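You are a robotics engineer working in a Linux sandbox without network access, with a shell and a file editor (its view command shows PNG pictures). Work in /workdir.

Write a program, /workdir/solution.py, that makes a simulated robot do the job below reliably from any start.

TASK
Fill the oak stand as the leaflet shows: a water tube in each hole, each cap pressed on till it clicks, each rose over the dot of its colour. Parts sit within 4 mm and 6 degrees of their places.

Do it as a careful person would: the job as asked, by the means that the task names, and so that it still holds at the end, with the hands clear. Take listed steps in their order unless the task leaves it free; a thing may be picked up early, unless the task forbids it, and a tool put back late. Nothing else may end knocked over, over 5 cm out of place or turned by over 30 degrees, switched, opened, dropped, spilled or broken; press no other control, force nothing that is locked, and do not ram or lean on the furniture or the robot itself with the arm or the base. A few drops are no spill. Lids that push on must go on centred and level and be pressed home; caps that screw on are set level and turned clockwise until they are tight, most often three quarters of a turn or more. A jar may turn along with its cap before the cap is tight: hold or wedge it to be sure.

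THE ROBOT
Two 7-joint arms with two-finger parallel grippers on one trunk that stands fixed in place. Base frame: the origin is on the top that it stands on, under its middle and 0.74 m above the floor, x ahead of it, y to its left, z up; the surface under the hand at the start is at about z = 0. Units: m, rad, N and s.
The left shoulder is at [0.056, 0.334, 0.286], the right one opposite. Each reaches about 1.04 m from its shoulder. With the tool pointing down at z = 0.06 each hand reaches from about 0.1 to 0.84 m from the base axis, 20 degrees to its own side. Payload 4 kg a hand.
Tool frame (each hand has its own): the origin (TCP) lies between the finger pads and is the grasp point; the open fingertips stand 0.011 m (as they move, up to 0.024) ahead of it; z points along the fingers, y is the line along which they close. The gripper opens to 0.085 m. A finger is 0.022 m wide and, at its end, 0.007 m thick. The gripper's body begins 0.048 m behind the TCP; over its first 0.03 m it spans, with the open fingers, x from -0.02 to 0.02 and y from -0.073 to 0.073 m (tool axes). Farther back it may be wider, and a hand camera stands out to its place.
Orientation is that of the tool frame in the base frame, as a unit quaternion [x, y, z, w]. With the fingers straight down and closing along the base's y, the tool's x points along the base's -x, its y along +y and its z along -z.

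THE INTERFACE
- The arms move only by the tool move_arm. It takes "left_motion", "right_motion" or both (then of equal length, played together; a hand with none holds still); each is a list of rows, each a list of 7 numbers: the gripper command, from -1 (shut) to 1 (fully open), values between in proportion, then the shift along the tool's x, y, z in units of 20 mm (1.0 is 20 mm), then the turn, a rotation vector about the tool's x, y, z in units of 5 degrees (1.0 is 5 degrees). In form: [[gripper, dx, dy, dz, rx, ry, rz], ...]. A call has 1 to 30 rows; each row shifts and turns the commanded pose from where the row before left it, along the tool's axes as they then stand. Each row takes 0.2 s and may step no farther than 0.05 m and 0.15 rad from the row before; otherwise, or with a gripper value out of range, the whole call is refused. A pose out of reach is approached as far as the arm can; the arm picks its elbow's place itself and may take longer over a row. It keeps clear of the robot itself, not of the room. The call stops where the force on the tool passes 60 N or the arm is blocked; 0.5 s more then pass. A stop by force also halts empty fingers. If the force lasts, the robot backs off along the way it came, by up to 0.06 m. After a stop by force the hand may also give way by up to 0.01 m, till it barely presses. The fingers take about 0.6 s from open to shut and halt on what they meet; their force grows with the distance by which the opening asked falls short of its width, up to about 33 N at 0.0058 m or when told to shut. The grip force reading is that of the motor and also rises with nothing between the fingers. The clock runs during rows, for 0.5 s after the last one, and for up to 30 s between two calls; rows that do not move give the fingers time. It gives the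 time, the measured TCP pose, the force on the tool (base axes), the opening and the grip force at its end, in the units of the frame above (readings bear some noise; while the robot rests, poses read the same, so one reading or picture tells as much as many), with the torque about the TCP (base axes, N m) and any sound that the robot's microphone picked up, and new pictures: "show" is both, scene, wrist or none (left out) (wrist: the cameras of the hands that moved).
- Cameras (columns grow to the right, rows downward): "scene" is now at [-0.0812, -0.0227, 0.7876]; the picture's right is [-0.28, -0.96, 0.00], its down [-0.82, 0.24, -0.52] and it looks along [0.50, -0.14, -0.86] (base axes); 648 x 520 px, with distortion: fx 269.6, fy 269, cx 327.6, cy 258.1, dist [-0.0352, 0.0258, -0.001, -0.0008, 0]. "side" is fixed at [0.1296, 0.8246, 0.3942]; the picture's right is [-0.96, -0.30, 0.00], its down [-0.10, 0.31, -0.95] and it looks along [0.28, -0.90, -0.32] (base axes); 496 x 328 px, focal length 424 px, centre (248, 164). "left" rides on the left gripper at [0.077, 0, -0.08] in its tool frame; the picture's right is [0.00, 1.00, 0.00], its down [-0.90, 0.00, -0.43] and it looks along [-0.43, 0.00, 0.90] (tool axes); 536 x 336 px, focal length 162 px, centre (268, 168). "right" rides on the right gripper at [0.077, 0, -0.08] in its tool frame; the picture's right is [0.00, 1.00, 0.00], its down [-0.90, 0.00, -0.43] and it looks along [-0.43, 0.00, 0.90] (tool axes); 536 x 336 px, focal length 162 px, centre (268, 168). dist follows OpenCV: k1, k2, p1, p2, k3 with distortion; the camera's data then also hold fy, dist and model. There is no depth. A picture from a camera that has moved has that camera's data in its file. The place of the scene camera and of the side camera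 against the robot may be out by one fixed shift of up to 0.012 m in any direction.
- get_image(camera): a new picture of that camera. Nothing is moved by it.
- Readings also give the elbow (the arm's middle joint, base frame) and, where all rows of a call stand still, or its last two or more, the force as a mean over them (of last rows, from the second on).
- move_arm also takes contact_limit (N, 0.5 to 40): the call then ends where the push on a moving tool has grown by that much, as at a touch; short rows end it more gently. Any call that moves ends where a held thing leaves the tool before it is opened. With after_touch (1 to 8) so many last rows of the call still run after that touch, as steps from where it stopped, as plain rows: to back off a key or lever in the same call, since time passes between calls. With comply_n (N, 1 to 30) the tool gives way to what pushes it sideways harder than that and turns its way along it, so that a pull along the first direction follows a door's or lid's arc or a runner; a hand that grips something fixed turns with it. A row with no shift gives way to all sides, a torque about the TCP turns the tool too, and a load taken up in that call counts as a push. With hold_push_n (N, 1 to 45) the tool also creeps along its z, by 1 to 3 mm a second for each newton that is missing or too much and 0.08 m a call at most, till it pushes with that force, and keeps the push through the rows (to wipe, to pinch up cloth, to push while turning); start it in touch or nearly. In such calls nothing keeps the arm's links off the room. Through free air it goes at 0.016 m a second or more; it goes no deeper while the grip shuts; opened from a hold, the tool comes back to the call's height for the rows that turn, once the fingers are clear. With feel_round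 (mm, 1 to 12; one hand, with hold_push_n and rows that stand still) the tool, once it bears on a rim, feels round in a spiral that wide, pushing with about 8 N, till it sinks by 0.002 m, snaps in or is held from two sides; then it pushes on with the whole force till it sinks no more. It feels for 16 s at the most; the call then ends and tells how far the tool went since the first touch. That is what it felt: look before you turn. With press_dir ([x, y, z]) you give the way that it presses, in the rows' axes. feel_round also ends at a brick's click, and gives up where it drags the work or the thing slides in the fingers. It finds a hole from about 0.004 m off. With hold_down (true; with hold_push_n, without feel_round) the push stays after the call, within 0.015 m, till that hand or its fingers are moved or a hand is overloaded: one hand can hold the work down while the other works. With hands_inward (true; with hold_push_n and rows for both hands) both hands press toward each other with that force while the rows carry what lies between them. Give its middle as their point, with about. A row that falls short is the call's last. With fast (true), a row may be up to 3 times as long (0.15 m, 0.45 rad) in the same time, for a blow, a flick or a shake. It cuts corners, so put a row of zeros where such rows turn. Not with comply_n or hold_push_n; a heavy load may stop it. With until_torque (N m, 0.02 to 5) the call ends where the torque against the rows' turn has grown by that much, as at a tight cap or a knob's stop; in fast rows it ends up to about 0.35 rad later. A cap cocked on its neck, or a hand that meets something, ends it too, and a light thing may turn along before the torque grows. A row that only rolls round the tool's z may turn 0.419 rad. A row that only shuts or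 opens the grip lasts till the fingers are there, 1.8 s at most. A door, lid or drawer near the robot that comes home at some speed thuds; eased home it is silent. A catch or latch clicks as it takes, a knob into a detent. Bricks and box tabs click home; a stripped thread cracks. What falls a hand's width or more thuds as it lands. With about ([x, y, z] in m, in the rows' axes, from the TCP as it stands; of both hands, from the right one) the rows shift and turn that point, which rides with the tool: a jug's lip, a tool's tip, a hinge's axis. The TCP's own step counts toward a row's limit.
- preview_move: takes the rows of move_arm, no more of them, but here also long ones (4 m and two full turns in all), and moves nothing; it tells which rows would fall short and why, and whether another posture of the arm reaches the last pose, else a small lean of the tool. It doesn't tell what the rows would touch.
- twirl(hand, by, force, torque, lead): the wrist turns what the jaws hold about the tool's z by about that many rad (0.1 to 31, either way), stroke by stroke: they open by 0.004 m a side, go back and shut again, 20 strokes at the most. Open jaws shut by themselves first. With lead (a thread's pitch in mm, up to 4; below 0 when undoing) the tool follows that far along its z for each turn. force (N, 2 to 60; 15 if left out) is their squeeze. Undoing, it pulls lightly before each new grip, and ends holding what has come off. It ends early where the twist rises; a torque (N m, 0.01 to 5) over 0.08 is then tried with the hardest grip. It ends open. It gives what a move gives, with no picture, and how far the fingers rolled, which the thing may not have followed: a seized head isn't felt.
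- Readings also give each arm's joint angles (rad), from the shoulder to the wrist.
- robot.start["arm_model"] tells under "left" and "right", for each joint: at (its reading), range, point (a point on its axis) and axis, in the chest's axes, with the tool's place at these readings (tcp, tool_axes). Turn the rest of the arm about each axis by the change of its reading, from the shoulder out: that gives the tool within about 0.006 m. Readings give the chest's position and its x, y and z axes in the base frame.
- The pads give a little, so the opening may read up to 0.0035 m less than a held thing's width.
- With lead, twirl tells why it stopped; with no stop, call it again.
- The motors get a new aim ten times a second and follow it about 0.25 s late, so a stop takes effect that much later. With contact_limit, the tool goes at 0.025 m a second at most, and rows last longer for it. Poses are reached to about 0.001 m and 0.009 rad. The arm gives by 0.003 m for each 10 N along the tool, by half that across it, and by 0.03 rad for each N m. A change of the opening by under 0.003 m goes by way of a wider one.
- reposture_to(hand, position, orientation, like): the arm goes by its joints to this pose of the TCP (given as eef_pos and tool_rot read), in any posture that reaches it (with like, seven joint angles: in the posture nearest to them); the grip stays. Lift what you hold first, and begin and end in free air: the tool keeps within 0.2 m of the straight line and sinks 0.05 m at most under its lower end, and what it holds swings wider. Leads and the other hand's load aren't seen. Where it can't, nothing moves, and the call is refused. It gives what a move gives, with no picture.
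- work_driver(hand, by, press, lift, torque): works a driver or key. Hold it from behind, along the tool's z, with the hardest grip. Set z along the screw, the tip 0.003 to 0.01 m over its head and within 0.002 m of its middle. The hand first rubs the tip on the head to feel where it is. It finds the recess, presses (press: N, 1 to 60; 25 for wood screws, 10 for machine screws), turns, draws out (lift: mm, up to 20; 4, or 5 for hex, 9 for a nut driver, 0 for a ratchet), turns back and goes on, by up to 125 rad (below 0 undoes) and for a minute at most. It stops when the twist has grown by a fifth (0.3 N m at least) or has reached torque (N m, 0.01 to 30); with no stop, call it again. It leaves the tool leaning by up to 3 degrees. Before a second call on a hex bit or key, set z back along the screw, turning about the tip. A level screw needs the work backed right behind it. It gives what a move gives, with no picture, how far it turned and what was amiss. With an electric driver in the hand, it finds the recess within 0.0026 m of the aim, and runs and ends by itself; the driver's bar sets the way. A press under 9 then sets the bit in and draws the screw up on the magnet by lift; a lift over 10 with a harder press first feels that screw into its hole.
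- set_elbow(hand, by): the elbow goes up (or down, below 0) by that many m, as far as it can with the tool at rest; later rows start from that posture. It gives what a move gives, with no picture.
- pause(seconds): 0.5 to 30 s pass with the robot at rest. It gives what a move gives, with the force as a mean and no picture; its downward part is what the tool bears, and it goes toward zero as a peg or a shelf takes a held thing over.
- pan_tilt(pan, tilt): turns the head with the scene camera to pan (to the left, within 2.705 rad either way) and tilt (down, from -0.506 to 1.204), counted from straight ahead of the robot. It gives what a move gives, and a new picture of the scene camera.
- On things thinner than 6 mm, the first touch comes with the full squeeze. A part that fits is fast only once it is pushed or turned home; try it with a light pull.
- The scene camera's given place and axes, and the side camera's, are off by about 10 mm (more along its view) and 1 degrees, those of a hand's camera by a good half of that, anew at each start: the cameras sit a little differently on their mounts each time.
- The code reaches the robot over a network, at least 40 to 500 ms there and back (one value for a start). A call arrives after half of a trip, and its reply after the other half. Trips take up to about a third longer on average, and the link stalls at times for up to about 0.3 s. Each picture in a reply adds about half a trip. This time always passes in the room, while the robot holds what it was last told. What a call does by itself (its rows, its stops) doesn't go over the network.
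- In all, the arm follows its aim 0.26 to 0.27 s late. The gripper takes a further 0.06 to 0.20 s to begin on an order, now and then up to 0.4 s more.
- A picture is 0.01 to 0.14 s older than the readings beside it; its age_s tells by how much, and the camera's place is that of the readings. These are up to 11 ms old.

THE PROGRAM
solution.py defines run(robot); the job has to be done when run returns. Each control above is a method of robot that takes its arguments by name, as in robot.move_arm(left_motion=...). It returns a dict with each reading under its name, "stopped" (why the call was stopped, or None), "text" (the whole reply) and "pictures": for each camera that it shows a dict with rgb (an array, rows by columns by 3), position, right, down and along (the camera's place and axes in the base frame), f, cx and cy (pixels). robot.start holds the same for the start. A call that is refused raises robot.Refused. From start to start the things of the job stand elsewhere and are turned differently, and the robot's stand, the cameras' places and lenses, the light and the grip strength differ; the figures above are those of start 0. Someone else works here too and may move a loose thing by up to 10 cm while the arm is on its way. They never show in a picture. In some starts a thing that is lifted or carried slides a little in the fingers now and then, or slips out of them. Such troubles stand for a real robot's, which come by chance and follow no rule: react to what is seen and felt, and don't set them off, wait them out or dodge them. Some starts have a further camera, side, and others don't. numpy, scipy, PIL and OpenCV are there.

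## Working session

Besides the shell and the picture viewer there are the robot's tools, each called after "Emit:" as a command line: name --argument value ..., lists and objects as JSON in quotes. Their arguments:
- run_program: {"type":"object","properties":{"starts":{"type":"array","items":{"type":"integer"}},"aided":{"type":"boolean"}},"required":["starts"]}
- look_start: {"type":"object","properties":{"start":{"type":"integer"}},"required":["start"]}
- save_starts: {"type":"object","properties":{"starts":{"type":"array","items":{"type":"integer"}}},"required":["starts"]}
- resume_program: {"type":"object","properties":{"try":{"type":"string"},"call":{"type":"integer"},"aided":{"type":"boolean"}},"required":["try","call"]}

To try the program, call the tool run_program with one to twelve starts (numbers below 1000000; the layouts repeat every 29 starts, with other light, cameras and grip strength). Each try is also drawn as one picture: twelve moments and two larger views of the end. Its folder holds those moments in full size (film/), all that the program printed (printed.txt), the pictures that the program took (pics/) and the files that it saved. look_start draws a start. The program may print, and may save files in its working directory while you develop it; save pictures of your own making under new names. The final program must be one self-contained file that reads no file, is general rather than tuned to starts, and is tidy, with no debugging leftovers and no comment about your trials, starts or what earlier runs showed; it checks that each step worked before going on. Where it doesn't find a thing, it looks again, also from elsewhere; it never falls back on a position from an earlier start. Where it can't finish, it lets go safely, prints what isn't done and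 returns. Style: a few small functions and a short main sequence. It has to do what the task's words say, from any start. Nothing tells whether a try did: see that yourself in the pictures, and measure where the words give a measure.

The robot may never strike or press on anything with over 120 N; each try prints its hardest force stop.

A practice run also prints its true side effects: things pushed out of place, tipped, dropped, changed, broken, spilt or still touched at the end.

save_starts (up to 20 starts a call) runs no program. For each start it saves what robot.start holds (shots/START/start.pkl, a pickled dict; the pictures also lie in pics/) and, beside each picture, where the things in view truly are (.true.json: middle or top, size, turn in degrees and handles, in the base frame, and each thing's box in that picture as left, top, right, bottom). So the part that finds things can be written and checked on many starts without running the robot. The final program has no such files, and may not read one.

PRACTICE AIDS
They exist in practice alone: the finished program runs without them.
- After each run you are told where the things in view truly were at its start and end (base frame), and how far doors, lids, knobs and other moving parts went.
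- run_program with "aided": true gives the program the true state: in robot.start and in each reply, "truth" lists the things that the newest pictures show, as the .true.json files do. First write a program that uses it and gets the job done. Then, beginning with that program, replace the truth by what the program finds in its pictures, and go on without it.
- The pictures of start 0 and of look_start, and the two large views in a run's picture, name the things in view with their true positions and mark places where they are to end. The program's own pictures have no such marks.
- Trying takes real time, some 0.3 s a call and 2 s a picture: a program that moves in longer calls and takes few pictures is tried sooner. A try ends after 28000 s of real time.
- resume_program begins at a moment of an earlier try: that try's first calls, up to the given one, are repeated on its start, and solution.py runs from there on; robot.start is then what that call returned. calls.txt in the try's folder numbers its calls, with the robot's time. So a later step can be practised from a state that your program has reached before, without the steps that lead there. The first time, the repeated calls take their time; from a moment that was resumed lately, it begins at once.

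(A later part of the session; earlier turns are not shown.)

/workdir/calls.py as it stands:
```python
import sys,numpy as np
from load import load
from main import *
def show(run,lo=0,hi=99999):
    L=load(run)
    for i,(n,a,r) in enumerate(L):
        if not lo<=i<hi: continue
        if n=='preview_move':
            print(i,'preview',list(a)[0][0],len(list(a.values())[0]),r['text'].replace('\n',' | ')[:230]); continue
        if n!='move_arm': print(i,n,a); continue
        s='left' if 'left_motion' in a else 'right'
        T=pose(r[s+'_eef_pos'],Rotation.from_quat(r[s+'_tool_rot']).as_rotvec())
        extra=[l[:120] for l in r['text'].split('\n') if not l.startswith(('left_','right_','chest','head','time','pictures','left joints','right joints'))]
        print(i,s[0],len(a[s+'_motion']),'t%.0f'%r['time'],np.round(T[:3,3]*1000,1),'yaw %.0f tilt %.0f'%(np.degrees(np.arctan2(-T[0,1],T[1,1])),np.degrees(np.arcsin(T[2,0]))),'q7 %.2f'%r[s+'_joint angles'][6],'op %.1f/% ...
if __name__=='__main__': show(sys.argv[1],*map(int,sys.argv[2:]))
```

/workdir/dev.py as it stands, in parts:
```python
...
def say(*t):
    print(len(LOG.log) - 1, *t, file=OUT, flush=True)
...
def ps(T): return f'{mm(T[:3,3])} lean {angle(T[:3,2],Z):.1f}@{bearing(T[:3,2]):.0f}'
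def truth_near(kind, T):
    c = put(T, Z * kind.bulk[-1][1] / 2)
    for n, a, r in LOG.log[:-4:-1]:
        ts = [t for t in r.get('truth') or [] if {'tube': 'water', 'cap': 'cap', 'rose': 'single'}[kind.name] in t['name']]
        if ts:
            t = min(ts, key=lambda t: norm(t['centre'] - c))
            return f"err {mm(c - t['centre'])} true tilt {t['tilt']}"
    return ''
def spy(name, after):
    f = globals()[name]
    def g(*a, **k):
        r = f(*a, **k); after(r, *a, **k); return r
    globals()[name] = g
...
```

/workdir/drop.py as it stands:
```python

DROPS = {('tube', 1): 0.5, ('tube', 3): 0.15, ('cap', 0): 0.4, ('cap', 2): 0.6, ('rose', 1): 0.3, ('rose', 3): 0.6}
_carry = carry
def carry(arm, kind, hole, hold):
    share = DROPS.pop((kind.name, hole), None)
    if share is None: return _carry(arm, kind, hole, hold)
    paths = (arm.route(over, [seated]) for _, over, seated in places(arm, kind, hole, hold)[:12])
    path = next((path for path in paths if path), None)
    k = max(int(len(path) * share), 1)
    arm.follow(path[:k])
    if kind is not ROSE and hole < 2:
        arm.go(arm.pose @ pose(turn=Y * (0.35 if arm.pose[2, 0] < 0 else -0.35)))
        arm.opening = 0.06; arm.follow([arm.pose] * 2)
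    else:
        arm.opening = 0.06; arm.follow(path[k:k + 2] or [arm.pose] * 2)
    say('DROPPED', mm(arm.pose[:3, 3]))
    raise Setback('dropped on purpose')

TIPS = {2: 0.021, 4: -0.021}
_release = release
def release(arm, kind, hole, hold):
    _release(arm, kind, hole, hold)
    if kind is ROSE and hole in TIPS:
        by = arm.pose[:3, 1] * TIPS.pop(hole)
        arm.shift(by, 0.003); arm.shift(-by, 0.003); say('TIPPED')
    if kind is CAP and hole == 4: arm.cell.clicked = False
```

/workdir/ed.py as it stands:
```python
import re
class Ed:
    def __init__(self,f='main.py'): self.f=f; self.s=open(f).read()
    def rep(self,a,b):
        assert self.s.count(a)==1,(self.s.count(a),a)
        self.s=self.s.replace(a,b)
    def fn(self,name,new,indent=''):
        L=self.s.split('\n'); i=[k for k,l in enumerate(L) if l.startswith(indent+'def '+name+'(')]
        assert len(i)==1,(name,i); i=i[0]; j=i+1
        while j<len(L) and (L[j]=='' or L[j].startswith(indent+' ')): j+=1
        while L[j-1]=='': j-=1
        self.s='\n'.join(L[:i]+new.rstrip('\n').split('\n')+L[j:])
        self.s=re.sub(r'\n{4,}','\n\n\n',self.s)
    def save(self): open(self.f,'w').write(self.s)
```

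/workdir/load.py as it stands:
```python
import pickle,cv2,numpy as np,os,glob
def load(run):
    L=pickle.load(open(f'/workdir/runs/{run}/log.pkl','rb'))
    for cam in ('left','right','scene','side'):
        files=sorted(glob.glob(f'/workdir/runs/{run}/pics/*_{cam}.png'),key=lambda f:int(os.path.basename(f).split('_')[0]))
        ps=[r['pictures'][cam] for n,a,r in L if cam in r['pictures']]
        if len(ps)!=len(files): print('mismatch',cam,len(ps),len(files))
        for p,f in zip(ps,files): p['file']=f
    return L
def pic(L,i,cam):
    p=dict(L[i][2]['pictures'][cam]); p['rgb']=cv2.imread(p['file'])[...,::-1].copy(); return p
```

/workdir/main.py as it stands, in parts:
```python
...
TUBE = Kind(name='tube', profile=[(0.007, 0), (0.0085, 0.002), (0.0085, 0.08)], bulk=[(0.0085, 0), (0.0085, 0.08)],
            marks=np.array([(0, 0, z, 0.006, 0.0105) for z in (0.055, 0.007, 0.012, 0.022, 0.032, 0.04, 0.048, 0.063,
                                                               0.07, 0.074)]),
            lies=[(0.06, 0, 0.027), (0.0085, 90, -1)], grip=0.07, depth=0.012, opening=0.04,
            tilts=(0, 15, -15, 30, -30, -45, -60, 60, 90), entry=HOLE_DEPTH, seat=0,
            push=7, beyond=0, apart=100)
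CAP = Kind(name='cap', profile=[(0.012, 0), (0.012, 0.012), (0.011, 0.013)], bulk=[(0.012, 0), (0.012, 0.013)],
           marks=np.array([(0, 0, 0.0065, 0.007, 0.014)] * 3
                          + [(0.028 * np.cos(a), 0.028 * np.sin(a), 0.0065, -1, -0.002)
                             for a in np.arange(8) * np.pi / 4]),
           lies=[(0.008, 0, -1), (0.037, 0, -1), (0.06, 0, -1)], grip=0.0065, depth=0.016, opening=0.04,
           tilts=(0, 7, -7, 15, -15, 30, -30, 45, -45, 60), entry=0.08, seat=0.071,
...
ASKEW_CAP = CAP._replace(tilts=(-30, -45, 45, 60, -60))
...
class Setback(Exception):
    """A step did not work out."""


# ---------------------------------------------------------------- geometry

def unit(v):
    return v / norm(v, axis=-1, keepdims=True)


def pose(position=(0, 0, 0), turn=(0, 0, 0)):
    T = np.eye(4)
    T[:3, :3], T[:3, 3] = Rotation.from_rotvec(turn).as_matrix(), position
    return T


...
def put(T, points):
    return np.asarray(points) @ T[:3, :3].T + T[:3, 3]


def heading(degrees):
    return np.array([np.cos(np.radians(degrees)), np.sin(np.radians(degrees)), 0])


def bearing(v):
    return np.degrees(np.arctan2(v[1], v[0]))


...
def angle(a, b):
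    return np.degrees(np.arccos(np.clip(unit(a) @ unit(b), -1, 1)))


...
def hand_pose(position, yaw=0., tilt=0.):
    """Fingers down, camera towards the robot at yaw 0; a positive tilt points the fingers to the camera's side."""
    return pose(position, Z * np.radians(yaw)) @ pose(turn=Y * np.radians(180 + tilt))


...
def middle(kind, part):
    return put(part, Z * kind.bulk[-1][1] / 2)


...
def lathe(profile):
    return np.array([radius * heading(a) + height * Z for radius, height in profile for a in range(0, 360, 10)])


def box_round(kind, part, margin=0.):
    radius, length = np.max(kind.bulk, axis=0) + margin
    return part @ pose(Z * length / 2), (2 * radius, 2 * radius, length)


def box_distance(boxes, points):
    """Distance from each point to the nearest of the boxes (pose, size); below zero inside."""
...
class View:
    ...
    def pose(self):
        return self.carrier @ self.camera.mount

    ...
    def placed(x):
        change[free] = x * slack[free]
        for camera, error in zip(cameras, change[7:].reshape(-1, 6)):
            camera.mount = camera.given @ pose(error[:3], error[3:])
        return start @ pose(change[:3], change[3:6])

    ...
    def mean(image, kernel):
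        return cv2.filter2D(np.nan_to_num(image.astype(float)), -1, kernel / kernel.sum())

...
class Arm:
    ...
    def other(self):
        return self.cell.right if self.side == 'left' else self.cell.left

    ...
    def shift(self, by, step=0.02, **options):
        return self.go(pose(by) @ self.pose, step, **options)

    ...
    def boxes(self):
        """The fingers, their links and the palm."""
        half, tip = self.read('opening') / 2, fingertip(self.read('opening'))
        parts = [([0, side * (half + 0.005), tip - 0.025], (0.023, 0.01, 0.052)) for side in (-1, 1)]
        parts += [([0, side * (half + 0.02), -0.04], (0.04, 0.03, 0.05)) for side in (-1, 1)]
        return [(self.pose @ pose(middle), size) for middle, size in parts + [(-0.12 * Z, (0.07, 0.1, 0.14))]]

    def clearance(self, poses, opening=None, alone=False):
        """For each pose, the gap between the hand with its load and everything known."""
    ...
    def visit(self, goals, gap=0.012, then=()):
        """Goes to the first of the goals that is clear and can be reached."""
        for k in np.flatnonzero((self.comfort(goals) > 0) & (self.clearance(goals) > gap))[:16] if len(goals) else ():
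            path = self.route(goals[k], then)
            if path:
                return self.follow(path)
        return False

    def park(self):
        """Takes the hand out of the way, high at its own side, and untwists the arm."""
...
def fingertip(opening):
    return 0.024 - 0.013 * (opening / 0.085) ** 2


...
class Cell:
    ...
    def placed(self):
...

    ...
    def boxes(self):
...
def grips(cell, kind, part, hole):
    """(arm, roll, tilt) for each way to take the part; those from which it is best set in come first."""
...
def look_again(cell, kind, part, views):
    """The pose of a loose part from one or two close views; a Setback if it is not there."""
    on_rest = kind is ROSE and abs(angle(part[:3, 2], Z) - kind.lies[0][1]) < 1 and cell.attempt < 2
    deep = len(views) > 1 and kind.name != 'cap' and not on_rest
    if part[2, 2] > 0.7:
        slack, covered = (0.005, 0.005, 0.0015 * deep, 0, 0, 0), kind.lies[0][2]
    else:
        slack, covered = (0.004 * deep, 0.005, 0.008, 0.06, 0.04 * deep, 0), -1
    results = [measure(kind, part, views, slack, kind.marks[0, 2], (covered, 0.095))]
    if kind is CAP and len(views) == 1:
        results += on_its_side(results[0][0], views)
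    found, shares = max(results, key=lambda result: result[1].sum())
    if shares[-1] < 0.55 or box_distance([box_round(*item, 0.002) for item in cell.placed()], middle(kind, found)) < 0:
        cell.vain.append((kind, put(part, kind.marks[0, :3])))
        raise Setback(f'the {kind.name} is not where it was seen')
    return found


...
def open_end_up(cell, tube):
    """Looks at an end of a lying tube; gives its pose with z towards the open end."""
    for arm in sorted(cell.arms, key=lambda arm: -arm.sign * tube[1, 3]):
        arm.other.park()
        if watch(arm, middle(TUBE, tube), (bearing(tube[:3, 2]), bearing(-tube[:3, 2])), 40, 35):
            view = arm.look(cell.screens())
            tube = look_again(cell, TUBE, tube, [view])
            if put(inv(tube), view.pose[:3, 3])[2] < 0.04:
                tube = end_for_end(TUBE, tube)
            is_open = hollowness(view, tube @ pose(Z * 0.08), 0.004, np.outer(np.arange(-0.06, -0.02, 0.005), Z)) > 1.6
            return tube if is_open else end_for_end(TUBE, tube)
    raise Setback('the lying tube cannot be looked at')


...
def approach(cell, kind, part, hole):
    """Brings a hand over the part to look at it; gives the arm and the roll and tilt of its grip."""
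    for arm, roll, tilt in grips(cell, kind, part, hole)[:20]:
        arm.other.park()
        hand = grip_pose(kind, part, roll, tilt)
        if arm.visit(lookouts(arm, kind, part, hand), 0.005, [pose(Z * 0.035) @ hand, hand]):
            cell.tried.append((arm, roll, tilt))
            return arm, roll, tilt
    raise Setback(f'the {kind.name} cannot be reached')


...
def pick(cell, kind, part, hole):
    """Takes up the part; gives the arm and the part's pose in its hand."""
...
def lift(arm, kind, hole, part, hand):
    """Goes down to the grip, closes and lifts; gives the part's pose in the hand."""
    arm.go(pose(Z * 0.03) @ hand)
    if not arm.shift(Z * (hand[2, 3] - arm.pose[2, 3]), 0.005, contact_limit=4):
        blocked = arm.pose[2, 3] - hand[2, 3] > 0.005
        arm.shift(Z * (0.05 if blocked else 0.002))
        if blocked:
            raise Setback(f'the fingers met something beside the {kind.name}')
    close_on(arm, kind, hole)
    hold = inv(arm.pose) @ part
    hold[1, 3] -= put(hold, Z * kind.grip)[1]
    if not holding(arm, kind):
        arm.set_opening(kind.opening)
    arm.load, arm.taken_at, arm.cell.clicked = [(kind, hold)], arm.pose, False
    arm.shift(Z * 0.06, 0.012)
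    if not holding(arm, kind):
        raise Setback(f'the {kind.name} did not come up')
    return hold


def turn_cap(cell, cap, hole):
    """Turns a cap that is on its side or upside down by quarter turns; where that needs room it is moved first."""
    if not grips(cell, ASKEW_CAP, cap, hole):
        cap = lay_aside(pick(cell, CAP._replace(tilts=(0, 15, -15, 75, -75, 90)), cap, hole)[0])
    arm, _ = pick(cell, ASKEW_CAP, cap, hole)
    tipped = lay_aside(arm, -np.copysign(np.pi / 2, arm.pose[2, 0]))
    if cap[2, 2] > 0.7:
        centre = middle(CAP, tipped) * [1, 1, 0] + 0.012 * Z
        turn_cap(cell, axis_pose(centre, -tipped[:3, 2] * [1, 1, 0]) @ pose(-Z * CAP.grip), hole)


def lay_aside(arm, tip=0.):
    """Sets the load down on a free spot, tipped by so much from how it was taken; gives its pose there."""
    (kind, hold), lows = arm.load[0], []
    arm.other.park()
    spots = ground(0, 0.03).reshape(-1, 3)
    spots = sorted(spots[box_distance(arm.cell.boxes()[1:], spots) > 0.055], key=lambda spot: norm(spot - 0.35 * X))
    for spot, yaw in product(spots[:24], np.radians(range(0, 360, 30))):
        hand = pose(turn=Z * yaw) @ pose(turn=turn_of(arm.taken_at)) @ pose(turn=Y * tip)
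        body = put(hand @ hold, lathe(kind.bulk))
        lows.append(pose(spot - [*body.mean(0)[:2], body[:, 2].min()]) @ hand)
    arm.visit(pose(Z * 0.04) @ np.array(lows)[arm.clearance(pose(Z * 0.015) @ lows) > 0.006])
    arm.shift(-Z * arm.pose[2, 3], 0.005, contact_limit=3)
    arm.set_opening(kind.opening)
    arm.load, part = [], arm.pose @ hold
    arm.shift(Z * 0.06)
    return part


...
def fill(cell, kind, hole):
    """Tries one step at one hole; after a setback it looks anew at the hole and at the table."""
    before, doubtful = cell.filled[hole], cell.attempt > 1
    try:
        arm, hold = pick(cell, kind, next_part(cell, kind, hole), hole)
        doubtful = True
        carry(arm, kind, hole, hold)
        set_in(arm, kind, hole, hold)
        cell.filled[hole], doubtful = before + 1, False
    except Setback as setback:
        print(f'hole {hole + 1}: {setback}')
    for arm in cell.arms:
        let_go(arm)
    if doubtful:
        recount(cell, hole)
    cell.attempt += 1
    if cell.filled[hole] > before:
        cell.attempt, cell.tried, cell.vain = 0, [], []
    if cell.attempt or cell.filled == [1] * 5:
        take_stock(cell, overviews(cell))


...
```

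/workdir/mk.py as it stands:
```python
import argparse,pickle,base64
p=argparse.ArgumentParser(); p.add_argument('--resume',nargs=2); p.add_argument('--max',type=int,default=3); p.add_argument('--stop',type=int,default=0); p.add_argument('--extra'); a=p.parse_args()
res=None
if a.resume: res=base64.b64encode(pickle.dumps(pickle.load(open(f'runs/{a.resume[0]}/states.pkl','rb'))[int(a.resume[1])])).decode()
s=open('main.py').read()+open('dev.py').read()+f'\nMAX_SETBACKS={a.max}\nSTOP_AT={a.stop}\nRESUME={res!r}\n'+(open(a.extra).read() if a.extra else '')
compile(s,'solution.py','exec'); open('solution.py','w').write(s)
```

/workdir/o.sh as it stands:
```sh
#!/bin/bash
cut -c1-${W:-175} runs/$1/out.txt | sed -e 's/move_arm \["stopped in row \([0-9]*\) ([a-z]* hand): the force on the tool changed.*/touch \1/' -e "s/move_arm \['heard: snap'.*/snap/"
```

View /workdir/v/a.png

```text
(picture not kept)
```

```bash
cd /workdir && W=250 ./o.sh 039_start4 | grep -v -E "watch|seated|STATE|measure tube" | sed -n '/DROPPED/,$p' | sed -e 's/r\[[^]]*\][0-9]\/[0-9.]* //g' | cut -c1-150 | head -150
```

```text
104 DROPPED [369.1 127.8 163.7]
104 SETBACK dropped on purpose
114 RECOUNT [1, 0, 0, 0, 0]
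136 STOCK 6 t[326, 169, 8]L t[183, 232, 45] t[240, 212, 45] t[192, 227, 8]L c[353, 300, 8] c[400, -68, 8] c[343, -88, 8] c[133, -58, 8]
138 SETBACK the lying tube cannot be looked at
158 STOCK 6 t[240, 212, 45] t[324, 168, 8]L t[183, 230, 45] t[188, 170, 45] c[353, 302, 8] c[400, -65, 8] c[303, 57, 8] c[340, -85, 8] 
160 PICK tube 1 right (0, 0) [240.  212.5   5. ] lean 0.0@0 t=302
168   picked 16.7 32.2
170   carried [212.7  -8.3 176.4] cam -180 15.8 31.7 [ 0.8  0.3 -0.4  2.   0.1  0.9  1.9]
179   push True foot [ -0.4  -0.1 -39.5] F [-0.5, -0.2, 2.4]
188 PICK tube 2 right (330, 15) [182.5 230.    5. ] lean 0.0@0 t=342
196   picked 16.8 31.5
198   carried [215.6 -79.3 176.8] cam -180 16.8 31.3 [ 0.4  0.3 -0.5  2.  -0.1  1.   2.3]
207   push True foot [ -0.6  -0.7 -39.5] F [3.9, -4.2, 2.3]
218 PICK tube 3 right (0, 15) [187.5 170.    5. ] lean 0.0@0 t=385
226   picked 16.9 31.5
229 DROPPED [242.8  97.2 154.9]
229 SETBACK dropped on purpose
240 RECOUNT [1, 1, 1, 0, 0]
262 STOCK 6 t[326, 169, 8]L t[205, 145, 45] c[353, 300, 8] c[400, -65, 8] c[343, -85, 8] c[135, -58, 8] c[298, 55, 8]
267   look_again [285.7 177.1   8.5] lean 90.0@-16 err [-1.9  0.8  0.5] true tilt 90
267   hollow 1.67
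271 PICK tube 3 right (180, 60) [285.7 177.1   8.5] lean 90.0@-16 t=493
272   look_again [286.  177.    8.5] lean 90.0@-17 err [-1.8  0.4  0.5] true tilt 90
275   look_again [281.3 179.    5.9] lean 89.1@-17 err [-6.4  2.2 -1.5] true tilt 90
277     . touch 6
280   picked 15.7 32.0
282   carried [ 226.3 -171.2  173. ] cam 120 15.7 31.8 [-1.1  1.3 -1.4  2.3  0.3  0.9  1.5]
290   push True foot [  0.1   0.2 -40.1] F [-2.6, 0.7, 0.2]
300 PICK tube 4 left (0, 15) [205. 145.   5.] lean 0.0@0 t=537
308   picked 15.5 32.0
310   carried [ 216.8 -224.1  180.1] cam 180 15.5 31.9 [ 0.8  1.  -1.1  1.1  0.6  1.4  1.5]
319   push True foot [ -0.3   0.5 -39.7] F [-1.9, -0.3, 0.3]
346 STOCK 6 c[400, -68, 8] c[353, 300, 8] c[343, -85, 8] c[133, -55, 8] c[308, 57, 8]
350 PICK cap 0 left (45, 0) [352.5 300.    1.5] lean 0.0@0 t=614
351   measure cap [356.7 302.6   1.5] lean 0.0@0 moved [4.2 2.6 0. ] turned 0.0 [1.] err [-0.3 -0.4  1. ] true tilt 0
354   measure cap [356.7 302.6   1.5] lean 0.0@0 moved [-0.  -0.1  0. ] turned 0.0 [1. 1.] err [-0.3 -0.4  1. ] true tilt 0
354   hollow 1.04
358   picked 23.7 31.6
360     . move_arm ['heard: thud']
361     . move_arm ['stopped in row 3 (left hand): the held thing left the tool; the commanded pose is now the measured one']
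362 DROPPED [315.6 233.3 138.5]
362 SETBACK dropped on purpose
370 RECOUNT [1, 1, 1, 1, 1]
392 STOCK 6 c[283, 207, 8] c[400, -60, 8] c[343, -88, 8] c[133, -55, 8] c[298, 57, 8]
392 SETBACK the cap cannot be reached
414 STOCK 6 c[400, -65, 8] c[303, 60, 8] c[343, -88, 8] c[283, 205, 8] c[133, -58, 8]
416 PICK cap 0 right (315, 0) [302.5  60.    1.5] lean 0.0@0 t=757
417   measure cap [301.2  56.    1.5] lean 0.0@0 moved [-1.3 -4.   0. ] turned 0.0 [1.] err [-0.8 -0.  -2. ] true tilt 18
420   measure cap [301.3  55.8   1.5] lean 0.0@0 moved [ 0.1 -0.2  0. ] turned 0.0 [1.   0.36] err [-0.7 -0.2 -2. ] true tilt 18
420 SETBACK the cap is not where it was seen
431 RECOUNT [1, 1, 1, 1, 1]
453 STOCK 6 c[283, 210, 8] c[400, -68, 8] c[340, -85, 8] c[133, -55, 8] c[305, 57, 8]
457 PICK cap 0 left (15, 7) [305.   57.5   1.5] lean 0.0@0 t=848
458   measure cap [301.1  56.2   1.5] lean 0.0@0 moved [-3.9 -1.3  0. ] turned 0.0 [1.] err [-0.9  0.2 -2. ] true tilt 18
461   measure cap [303.8  56.6   1.5] lean 0.0@0 moved [2.7 0.3 0. ] turned 0.0 [0.59 0.95] err [ 1.8  0.6 -2. ] true tilt 18
461   hollow 1.03
465   picked 23.0 31.5
467   carried [218.8  63.4 166.2] cam -180 23.0 31.6 [ 0.1  0.5 -1.1  2.1  0.4  0.9  1.7]
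471   measure cap [214.5  62.7 141.1] lean 15.7@166 moved [-1.7 -0.4  2.9] turned 15.8 [0.98 0.85] err [-0.2  0.1  0.4] true tilt 17
474   measure cap [213.6  64.4 135.7] lean 2.2@161 moved [-0.1  0.2  0.1] turned 1.3 [0.83 0.81] err [ 0.4 -0.5  1.2] true tilt 3
479     . snap
479   push True foot [-0.3  0.2 -7. ] F [-1.7, -1.4, 0.3]
485 SETBACK the cap cannot be reached
507 STOCK 6 c[280, 212, 8] c[400, -68, 8] c[340, -85, 8] c[133, -58, 8]
507 SETBACK the cap cannot be reached
529 STOCK 6 c[400, -65, 8] c[350, -83, 8] c[285, 205, 8] c[133, -55, 8]
533 PICK cap 1 left (15, 0) [132.5 -55.    1.5] lean 0.0@0 t=998
534   measure cap [137.  -54.3   1.5] lean 0.0@0 moved [4.5 0.7 0. ] turned 0.0 [1.] err [ 0.  -0.3  1. ] true tilt 0
537   measure cap [137.1 -54.7   1.5] lean 0.0@0 moved [ 0.1 -0.4  0. ] turned 0.0 [1. 1.] err [ 0.1 -0.7  1. ] true tilt 0
537   hollow 1.06
541   picked 23.4 31.8
543   carried [211.9  -6.  162.1] cam -180 23.4 30.7 [ 0.4  0.6 -1.2  2.   0.7  1.   1.3]
547   measure cap [211.9  -6.2 136. ] lean 1.2@47 moved [ 0.1 -0.  -0.2] turned 1.2 [0.9 1. ] err [-0.  -0.1  0.5] true tilt 0
552     . snap
552   push True foot [ 1.  -0.5 -7.4] F [-1.5, 0.2, 0.5]
562 PICK cap 2 right (0, 0) [285.  205.    1.5] lean 0.0@0 t=1036
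563   measure cap [283.  208.6   1.5] lean 0.0@0 moved [-2.   3.6  0. ] turned 0.0 [0.48] err [-0.   0.6 -3. ] true tilt 90
563   look_again [277.5 204.6  13.5] lean 90.0@37 err [-0.2  0.5  2.5] true tilt 90
563 SETBACK the cap cannot be reached
585 STOCK 6 c[285, 207, 8] c[400, -60, 8] c[343, -88, 8]
587 PICK cap 2 right (0, 0) [285.  207.5   1.5] lean 0.0@0 t=1098
588   measure cap [279.4 206.1   1.5] lean 0.0@0 moved [-5.6 -1.4  0. ] turned 0.0 [0.52] err [-3.6 -1.9 -3. ] true tilt 90
588   look_again [277.3 204.2  13.5] lean 90.0@37 err [-0.5  0.1  2.5] true tilt 90
588 SETBACK the cap cannot be reached
611 STOCK 6 c[400, -65, 8] c[283, 205, 8] c[343, -88, 8]
615 PICK cap 2 left (30, -7) [400.  -65.    1.5] lean 0.0@0 t=1171
616   measure cap [403.2 -62.7   1.5] lean 0.0@0 moved [3.2 2.3 0. ] turned 0.0 [1.] err [0.2 0.3 1. ] true tilt 0
619   measure cap [403.  -63.1   1.5] lean 0.0@0 moved [-0.1 -0.4  0. ] turned 0.0 [1. 1.] err [ 0.  -0.1  1. ] true tilt 0
619   hollow 1.04
623   picked 22.4 32.4
626     . move_arm ['heard: thud']
626 DROPPED [215.2 -79.5 164.8]
626 SETBACK dropped on purpose
635 RECOUNT [2, 2, 1, 1, 1]
657 STOCK 6 c[280, 207, 8] c[340, -85, 8] c[275, -70, 8]
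659 PICK cap 2 right (180, 0) [275.  -70.    1.5] lean 0.0@0 t=1262
660   measure cap [270.6 -66.6   1.5] lean 0.0@0 moved [-4.4  3.4  0. ] turned 0.0 [0.4] err [-4.4  2.4 -3. ] true tilt 90
660   look_again [268.9 -65.8  13.5] lean 90.0@-32 err [-0.6 -0.3  2.5] true tilt 90
665 PICK cap 2 left (170, 60) [268.9 -65.8  13.5] lean 90.0@-32 t=1275
666   measure cap [268.9 -65.9  13.5] lean 90.0@-32 moved [-0.  -0.   0.1] turned 0.3 [1.] err [-0.6 -0.4  2.5] true tilt 90
666   look_again [268.9 -65.9  13.5] lean 90.0@-32 err [-0.6 -0.4  2.5] true tilt 90
669   measure cap [269.  -65.9  13.5] lean 90.0@-32 moved [-0.   0.1  0.1] turned 0.0 [1.   0.45] err [-0.4 -0.3  2.5] true tilt 90
669 SETBACK the cap is not where it was seen
677 RECOUNT [2, 2, 1, 1, 1]
699 STOCK 6 c[280, 207, 8] c[343, -85, 8] c[275, -70, 8]
701 PICK cap 2 right (330, 7) [342.5 -85.    1.5] lean 0.0@0 t=1352
702   measure cap [345.  -84.4   1.5] lean 0.0@0 moved [2.5 0.6 0. ] turned 0.0 [1.] err [-0.   0.6  1. ] true tilt 0
705   measure cap [344.8 -84.7   1.5] lean 0.0@0 moved [-0.2 -0.2  0. ] turned 0.0 [1.   0.95] err [-0.2  0.3  1. ] true tilt 0
705   hollow 1.00
709   picked 22.3 31.6
711   carried [217.6 -80.4 164. ] cam -180 22.3 31.9 [ 0.4  0.3 -0.7  2.1  0.1  0.9  2. ]
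715   measure cap [215.  -80.8 136.6] lean 1.5@107 moved [ 0.1  0.1 -1.1] turned 1.1 [0.98 0.85] err [-0.   0.4  0.1] true tilt 0
719     . snap
719   push True foot [-0.5 -0.3 -6.9] F [1.7, -0.2, -0.3]
724 SETBACK the cap cannot be reached
746 STOCK 6 c[283, 207, 8] c[273, -73, 8]
746 SETBACK the cap cannot be reached
768 STOCK 6 c[280, 207, 8] c[273, -73, 8]
772 PICK cap 3 left (180, 0) [272.5 -72.5   1.5] lean 0.0@0 t=1498
773   measure cap [276.2 -70.8   1.5] lean 0.0@0 moved [3.7 1.7 0. ] turned 0.0 [0.45] err [ 1.2 -1.8 -3. ] true tilt 90
773   look_again [269.  -66.   13.5] lean 90.0@-33 err [-0.6 -0.5  2.5] true tilt 90
777 PICK cap 3 right (350, -45) [269.  -66.   13.5] lean 90.0@-33 t=1509
778   measure cap [269.1 -65.9  13.5] lean 90.0@-32 moved [0.  0.2 0.1] turned 0.2 [1.] err [-0.4 -0.3  2.5] true tilt 90
778   look_again [269.1 -65.9  13.5] lean 90.0@-32 err [-0.4 -0.3  2.5] true tilt 90
781   measure cap [269.1 -65.8  13.5] lean 90.0@-32 moved [0.  0.1 0. ] turned 0.3 [1.   0.98] err [-0.3 -0.3  2.5] true tilt 90
781   look_again [269.1 -65.8  13.5] lean 90.0@-32 err [-0.3 -0.3  2.5] true tilt 90
785   picked 22.7 32.0
788     . touch 9
790   set_down [342.   -9.8  10.8] lean 10.2@-123
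790 SETBACK the cap had to be turned
800 RECOUNT [2, 2, 2, 1, 1]
822 STOCK 6 c[283, 205, 8] c[340, -8, 8]
826 PICK cap 3 left (15, 0) [340.   -7.5   1.5] lean 0.0@0 t=1612
827   measure cap [340.4  -8.8   1.5] lean 0.0@0 moved [ 0.4 -1.3  0. ] turned 0.0 [1.] err [ 0.4  0.2 -3. ] true tilt 180
830   measure cap [342.1  -8.2   1.5] lean 0.0@0 moved [1.7 0.6 0. ] turned 0.0 [0.46 1.  ] err [ 2.1  0.8 -3. ] true tilt 180
830   hollow 3.19
832 PICK cap 3 left (60, -30) [342.1  -8.2   1.5] lean 0.0@0 t=1619
833   measure cap [339.5  -8.3   1.5] lean 0.0@0 moved [-2.6 -0.2  0. ] turned 0.0 [1.] err [-0.5  0.7 -3. ] true tilt 180
836   measure cap [339.5  -8.4   1.5] lean 0.0@0 moved [ 0.1 -0.   0. ] turned 0.0 [1.   0.19] err [-0.5  0.6 -3. ] true tilt 180
836 SETBACK the cap is not where it was seen
844 RECOUNT [2, 2, 2, 1, 1]
866 STOCK 6 c[280, 207, 8] c[338, -15, 8]
866 SETBACK the cap cannot be reached
876 RECOUNT [2, 2, 2, 1, 1]
898 STOCK 6 c[338, -13, 8] c[285, 205, 8]
902 PICK cap 3 left (180, -7) [285.  205.    1.5] lean 0.0@0 t=1770
903   measure cap [283.  207.5   1.5] lean 0.0@0 moved [-2.   2.5  0. ] turned 0.0 [0.56] err [ 0.  -0.5 -3. ] true tilt 90
903   look_again [277.9 204.4  13.5] lean 90.0@36 err [0.2 0.3 2.5] true tilt 90
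903 SETBACK the cap cannot be reached
```

```bash
cd /workdir && cat > e8.py <<'E'
from ed import Ed
e=Ed()
e.rep('''    """A step did not work out."""
''','''    """A step did not work out."""


class Cramped(Setback):
    """The hand has no room at a loose part."""

    def __init__(self, kind, part):
        super().__init__(f'there is no room at the {kind.name}')
        self.kind, self.part = kind, part
''')
e.rep('''    deep = len(views) > 1 and kind.name != 'cap' and not on_rest
''','''    deep = angle(*(views[k].pose[:3, 3] - middle(kind, part) for k in (0, -1))) > 15 and not on_rest
''')
e.rep('''    if shares[-1] < 0.55 or box_distance([box_round(*item, 0.002) for item in cell.placed()], middle(kind, found)) < 0:
''','''    in_stand = box_distance([box_round(*item, 0.002) for item in cell.placed()], middle(kind, found)) < 0
    if shares[-1] < 0.3 or shares.mean() < 0.55 or in_stand:
''')
e.rep("""    raise Setback('the lying tube cannot be looked at')""","""    raise Cramped(TUBE, tube)""")
e.rep("""            return arm, roll, tilt
    raise Setback(f'the {kind.name} cannot be reached')""","""            return arm, roll, tilt
    raise Cramped(kind, part)""")
e.rep("""            raise Setback(f'the {kind.name} cannot be reached')""","""            raise Cramped(kind, seen)""")
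e.rep("""            raise Setback(f'the fingers met something beside the {kind.name}')""","""            raise Cramped(kind, part)""")
e.rep('''    """Turns a cap that is on its side or upside down by quarter turns; where that needs room it is moved first."""
    if not grips(cell, ASKEW_CAP, cap, hole):
        cap = lay_aside(pick(cell, CAP._replace(tilts=(0, 15, -15, 75, -75, 90)), cap, hole)[0])
''','''    """Turns a cap that is on its side by a quarter turn, and one that is upside down by two."""
''')
e.rep('''def lay_aside(arm, tip=0.):''','''def rake(cell, kind, part):
    """Draws a cap or a lying tube into the open under the tips of the shut fingers."""
    centre, ways = middle(kind, part), np.array([heading(a) for a in range(0, 360, 15)])
    way = ways[sum(box_distance(cell.boxes()[1:], centre + far * ways) for far in (0.015, 0.03, 0.05)).argmax()]
    top = centre * [1, 1, 0] + Z * (put(part, lathe(kind.bulk))[:, 2].max() + fingertip(0))
    hands = np.array([hand_pose(top + way * off, bearing(way) + turn, tilt) for off in (0, 0.006, 0.012)
                      for tilt in (0, -20, 20) for turn in (0, 180, 90, -90)])
    for arm in sorted(cell.arms, key=lambda arm: -arm.sign * centre[1]):
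        arm.other.park()
        arm.opening = 0.
        if arm.visit(pose(Z * 0.03) @ hands[arm.clearance(hands) > -0.002], -0.002):
            if not arm.shift(-Z * 0.038, 0.004, contact_limit=3):
                arm.shift(way * 0.05, 0.005, hold_push_n=4)
            arm.shift(Z * 0.05)
            break


def lay_aside(arm, tip=0.):''')
e.rep('''        print(f'hole {hole + 1}: {setback}')
''','''        print(f'hole {hole + 1}: {setback}')
        if isinstance(setback, Cramped) and (kind is CAP or kind is TUBE and setback.part[2, 2] < 0.7):
            rake(cell, kind, setback.part)
''')
e.save()
E
python3 e8.py && python3 - <<'E'
import pickle
for r in ('039_start4','039_start8'):
    S=pickle.load(open(f'/workdir/runs/{r}/states.pkl','rb')); print(r,[(k,sum(v['filled']),v['attempt']) for k,v in S.items()])
E
cat >> dev.py <<'E'
spy('rake', lambda r, cell, kind, part: say('RAKE', ps(part), truth_near(kind, part)))
E
sed -n '720,724p' runs/039_start4/calls.txt | cut -c1-200; python3 calls.py 039_start4 720 725 | cut -c1-150
```

```text
039_start4 [(62, 0, 0), (88, 1, 0), (136, 1, 1), (158, 1, 2), (184, 2, 0), (214, 3, 0), (262, 3, 1), (295, 4, 0), (346, 5, 0), (392, 5, 1), (414, 5, 2), (453, 5, 3), (485, 6, 0), (507, 6, 1), (529, 6, 2), (558, 7, 0), (585, 7, 1), (611, 7, 2), (657, 7, 3), (699, 7, 4), (724, 8, 0), (746, 8, 1), (768, 8, 2), (822, 8, 3), (866, 8, 4), (898, 8, 5), (934, 8, 6), (980, 8, 7), (1044, 8, 8), (1076, 8, 9), (1108, 8, 10)]
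039_start8 [(63, 0, 0), (96, 1, 0), (146, 1, 1), (171, 2, 0), (198, 3, 0), (243, 3, 1), (277, 3, 2), (312, 3, 3), (347, 3, 4), (395, 3, 5), (439, 3, 6), (474, 3, 7), (509, 3, 8), (557, 3, 9), (601, 3, 10), (636, 3, 11), (672, 3, 12), (720, 3, 13), (764, 3, 14), (799, 3, 15), (834, 3, 16), (882, 3, 17), (917, 3, 18), (952, 3, 19), (987, 3, 20), (1031, 3, 21)]
720 1373.2 s move_arm
721 1374.4 s move_arm
722 1375.6 s move_arm
723 1376.4 s move_arm
724 1377.2 s move_arm
720 r 1 t1373 [218.7 -80.  110.9] yaw 0 tilt 8 q7 1.99 op 22.3/31.1 F [0.4, -0.7, -0.1]  
721 r 2 t1374 [218.7 -79.2 111.1] yaw 0 tilt 8 q7 2.00 op 48.7/0.1 F [-0.1, -0.5, 0.1]  
722 r 3 t1376 [216.9 -81.3 162.2] yaw 0 tilt 8 q7 2.08 op 48.7/0.0 F [0.3, 0.6, -0.8]  
723 r 1 t1376 [217.  -81.2 161.8] yaw 0 tilt 8 q7 2.08 op 48.7/0.0 F [-0.1, -0.3, -0.3] ['781_right'] 
724 l 1 t1377 [263.1  38.8 125. ] yaw 120 tilt 0 q7 0.35 op 85.0/0.0 F [-0.7, 0.3, -0.2] ['/782_left'] 
```

```bash
cd /workdir && python3 - <<'E'
from ed import Ed
e=Ed()
e.rep("        self.kind, self.part = kind, part\n","        self.part = part\n")
e.save()
E
python3 mk.py --max 16 --resume 039_start4 724 --extra drop.py
```

```text
(no output)
```

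Emit:
resume_program --try "runs/039_start4" --call 724 --aided true

```text
start 4: the program ran to its end; ended at 3059 s after 856 calls; force stops 0; side effects: none; picture: runs/040_start4/film.png
truly, at the start (base frame, m): water tube middle [0.18, 0.289, 0.045], turned -85.0 degrees; single rose middle [0.389, -0.398, 0.027], turned -83.0 degrees; water tube middle [0.186, 0.233, 0.045], turned -85.0 degrees; single rose middle [0.363, -0.172, 0.026], turned -76.0 degrees; water tube middle [0.191, 0.177, 0.045], turned -85.0 degrees; single rose middle [0.397, -0.471, 0.027], turned -82.0 degrees; water tube middle [0.239, 0.266, 0.045], turned -85.0 degrees; single rose middle [0.373, -0.252, 0.027], turned -85.0 degrees; water tube middle [0.244, 0.21, 0.045], turned -85.0 degrees; single rose middle [0.381, -0.324, 0.029], turned -80.0 degrees; pierced cap middle [0.403, -0.063, 0.007], turned -80.0 degrees; pierced cap middle [0.137, -0.054, 0.007], turned -17.0 degrees; pierced cap middle [0.345, -0.085, 0.007], turned 125.0 degrees; pierced cap middle [0.302, 0.056, 0.01], turned -5.0 degrees; pierced cap middle [0.357, 0.303, 0.007], turned -44.0 degrees; leaflet middle [0.577, 0.13, 0.133], turned -90.0 degrees
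truly, at the end (base frame, m): water tube middle [0.214, 0.063, 0.052], turned -44.0 degrees; single rose middle [0.215, 0.064, 0.111], turned 54.0 degrees; water tube middle [0.215, -0.079, 0.052], turned -54.0 degrees; single rose middle [0.309, -0.145, 0.016], turned 22.0 degrees; water tube middle [0.215, -0.224, 0.052], turned -67.0 degrees; single rose middle [0.398, -0.471, 0.027], turned -82.0 degrees; water tube middle [0.216, -0.152, 0.052], turned 50.0 degrees; single rose middle [0.373, -0.252, 0.027], turned -85.0 degrees; water tube middle [0.215, -0.007, 0.052], turned -67.0 degrees; single rose middle [0.381, -0.324, 0.029], turned -80.0 degrees; pierced cap middle [0.215, -0.152, 0.09], turned 22.0 degrees; pierced cap middle [0.215, -0.007, 0.09], turned -29.0 degrees; pierced cap middle [0.215, -0.079, 0.09], turned 156.0 degrees; pierced cap middle [0.214, 0.063, 0.09], turned -26.0 degrees; pierced cap middle [0.215, -0.224, 0.09], turned -112.0 degrees; cork mat middle [0.355, 0.041, 0.002], turned -88.0 degrees
hole 4: there is no room at the cap
hole 4: the cap had to be turned
hole 4: the cap had to be turned
hole 4: the cap had to be turned
hole 4: the cap is not where it was seen
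hole 4: the cap had to be turned
hole 4: the cap had to be turned
hole 4: the cap had to be turned
not done: the cap of hole 4 from the left has not clicked
not done: the cap of hole 5 from the left has not clicked
hole 2: dropped on purpose
hole 2: there is no room at the rose
hole 2: there is no room at the rose
hole 2: there is no room at the rose
hole 2: there is no room at the rose
hole 2: there is no room at the rose
hole 2: there is no room at the rose
hole 2: there is no room at the rose
stopped early
```

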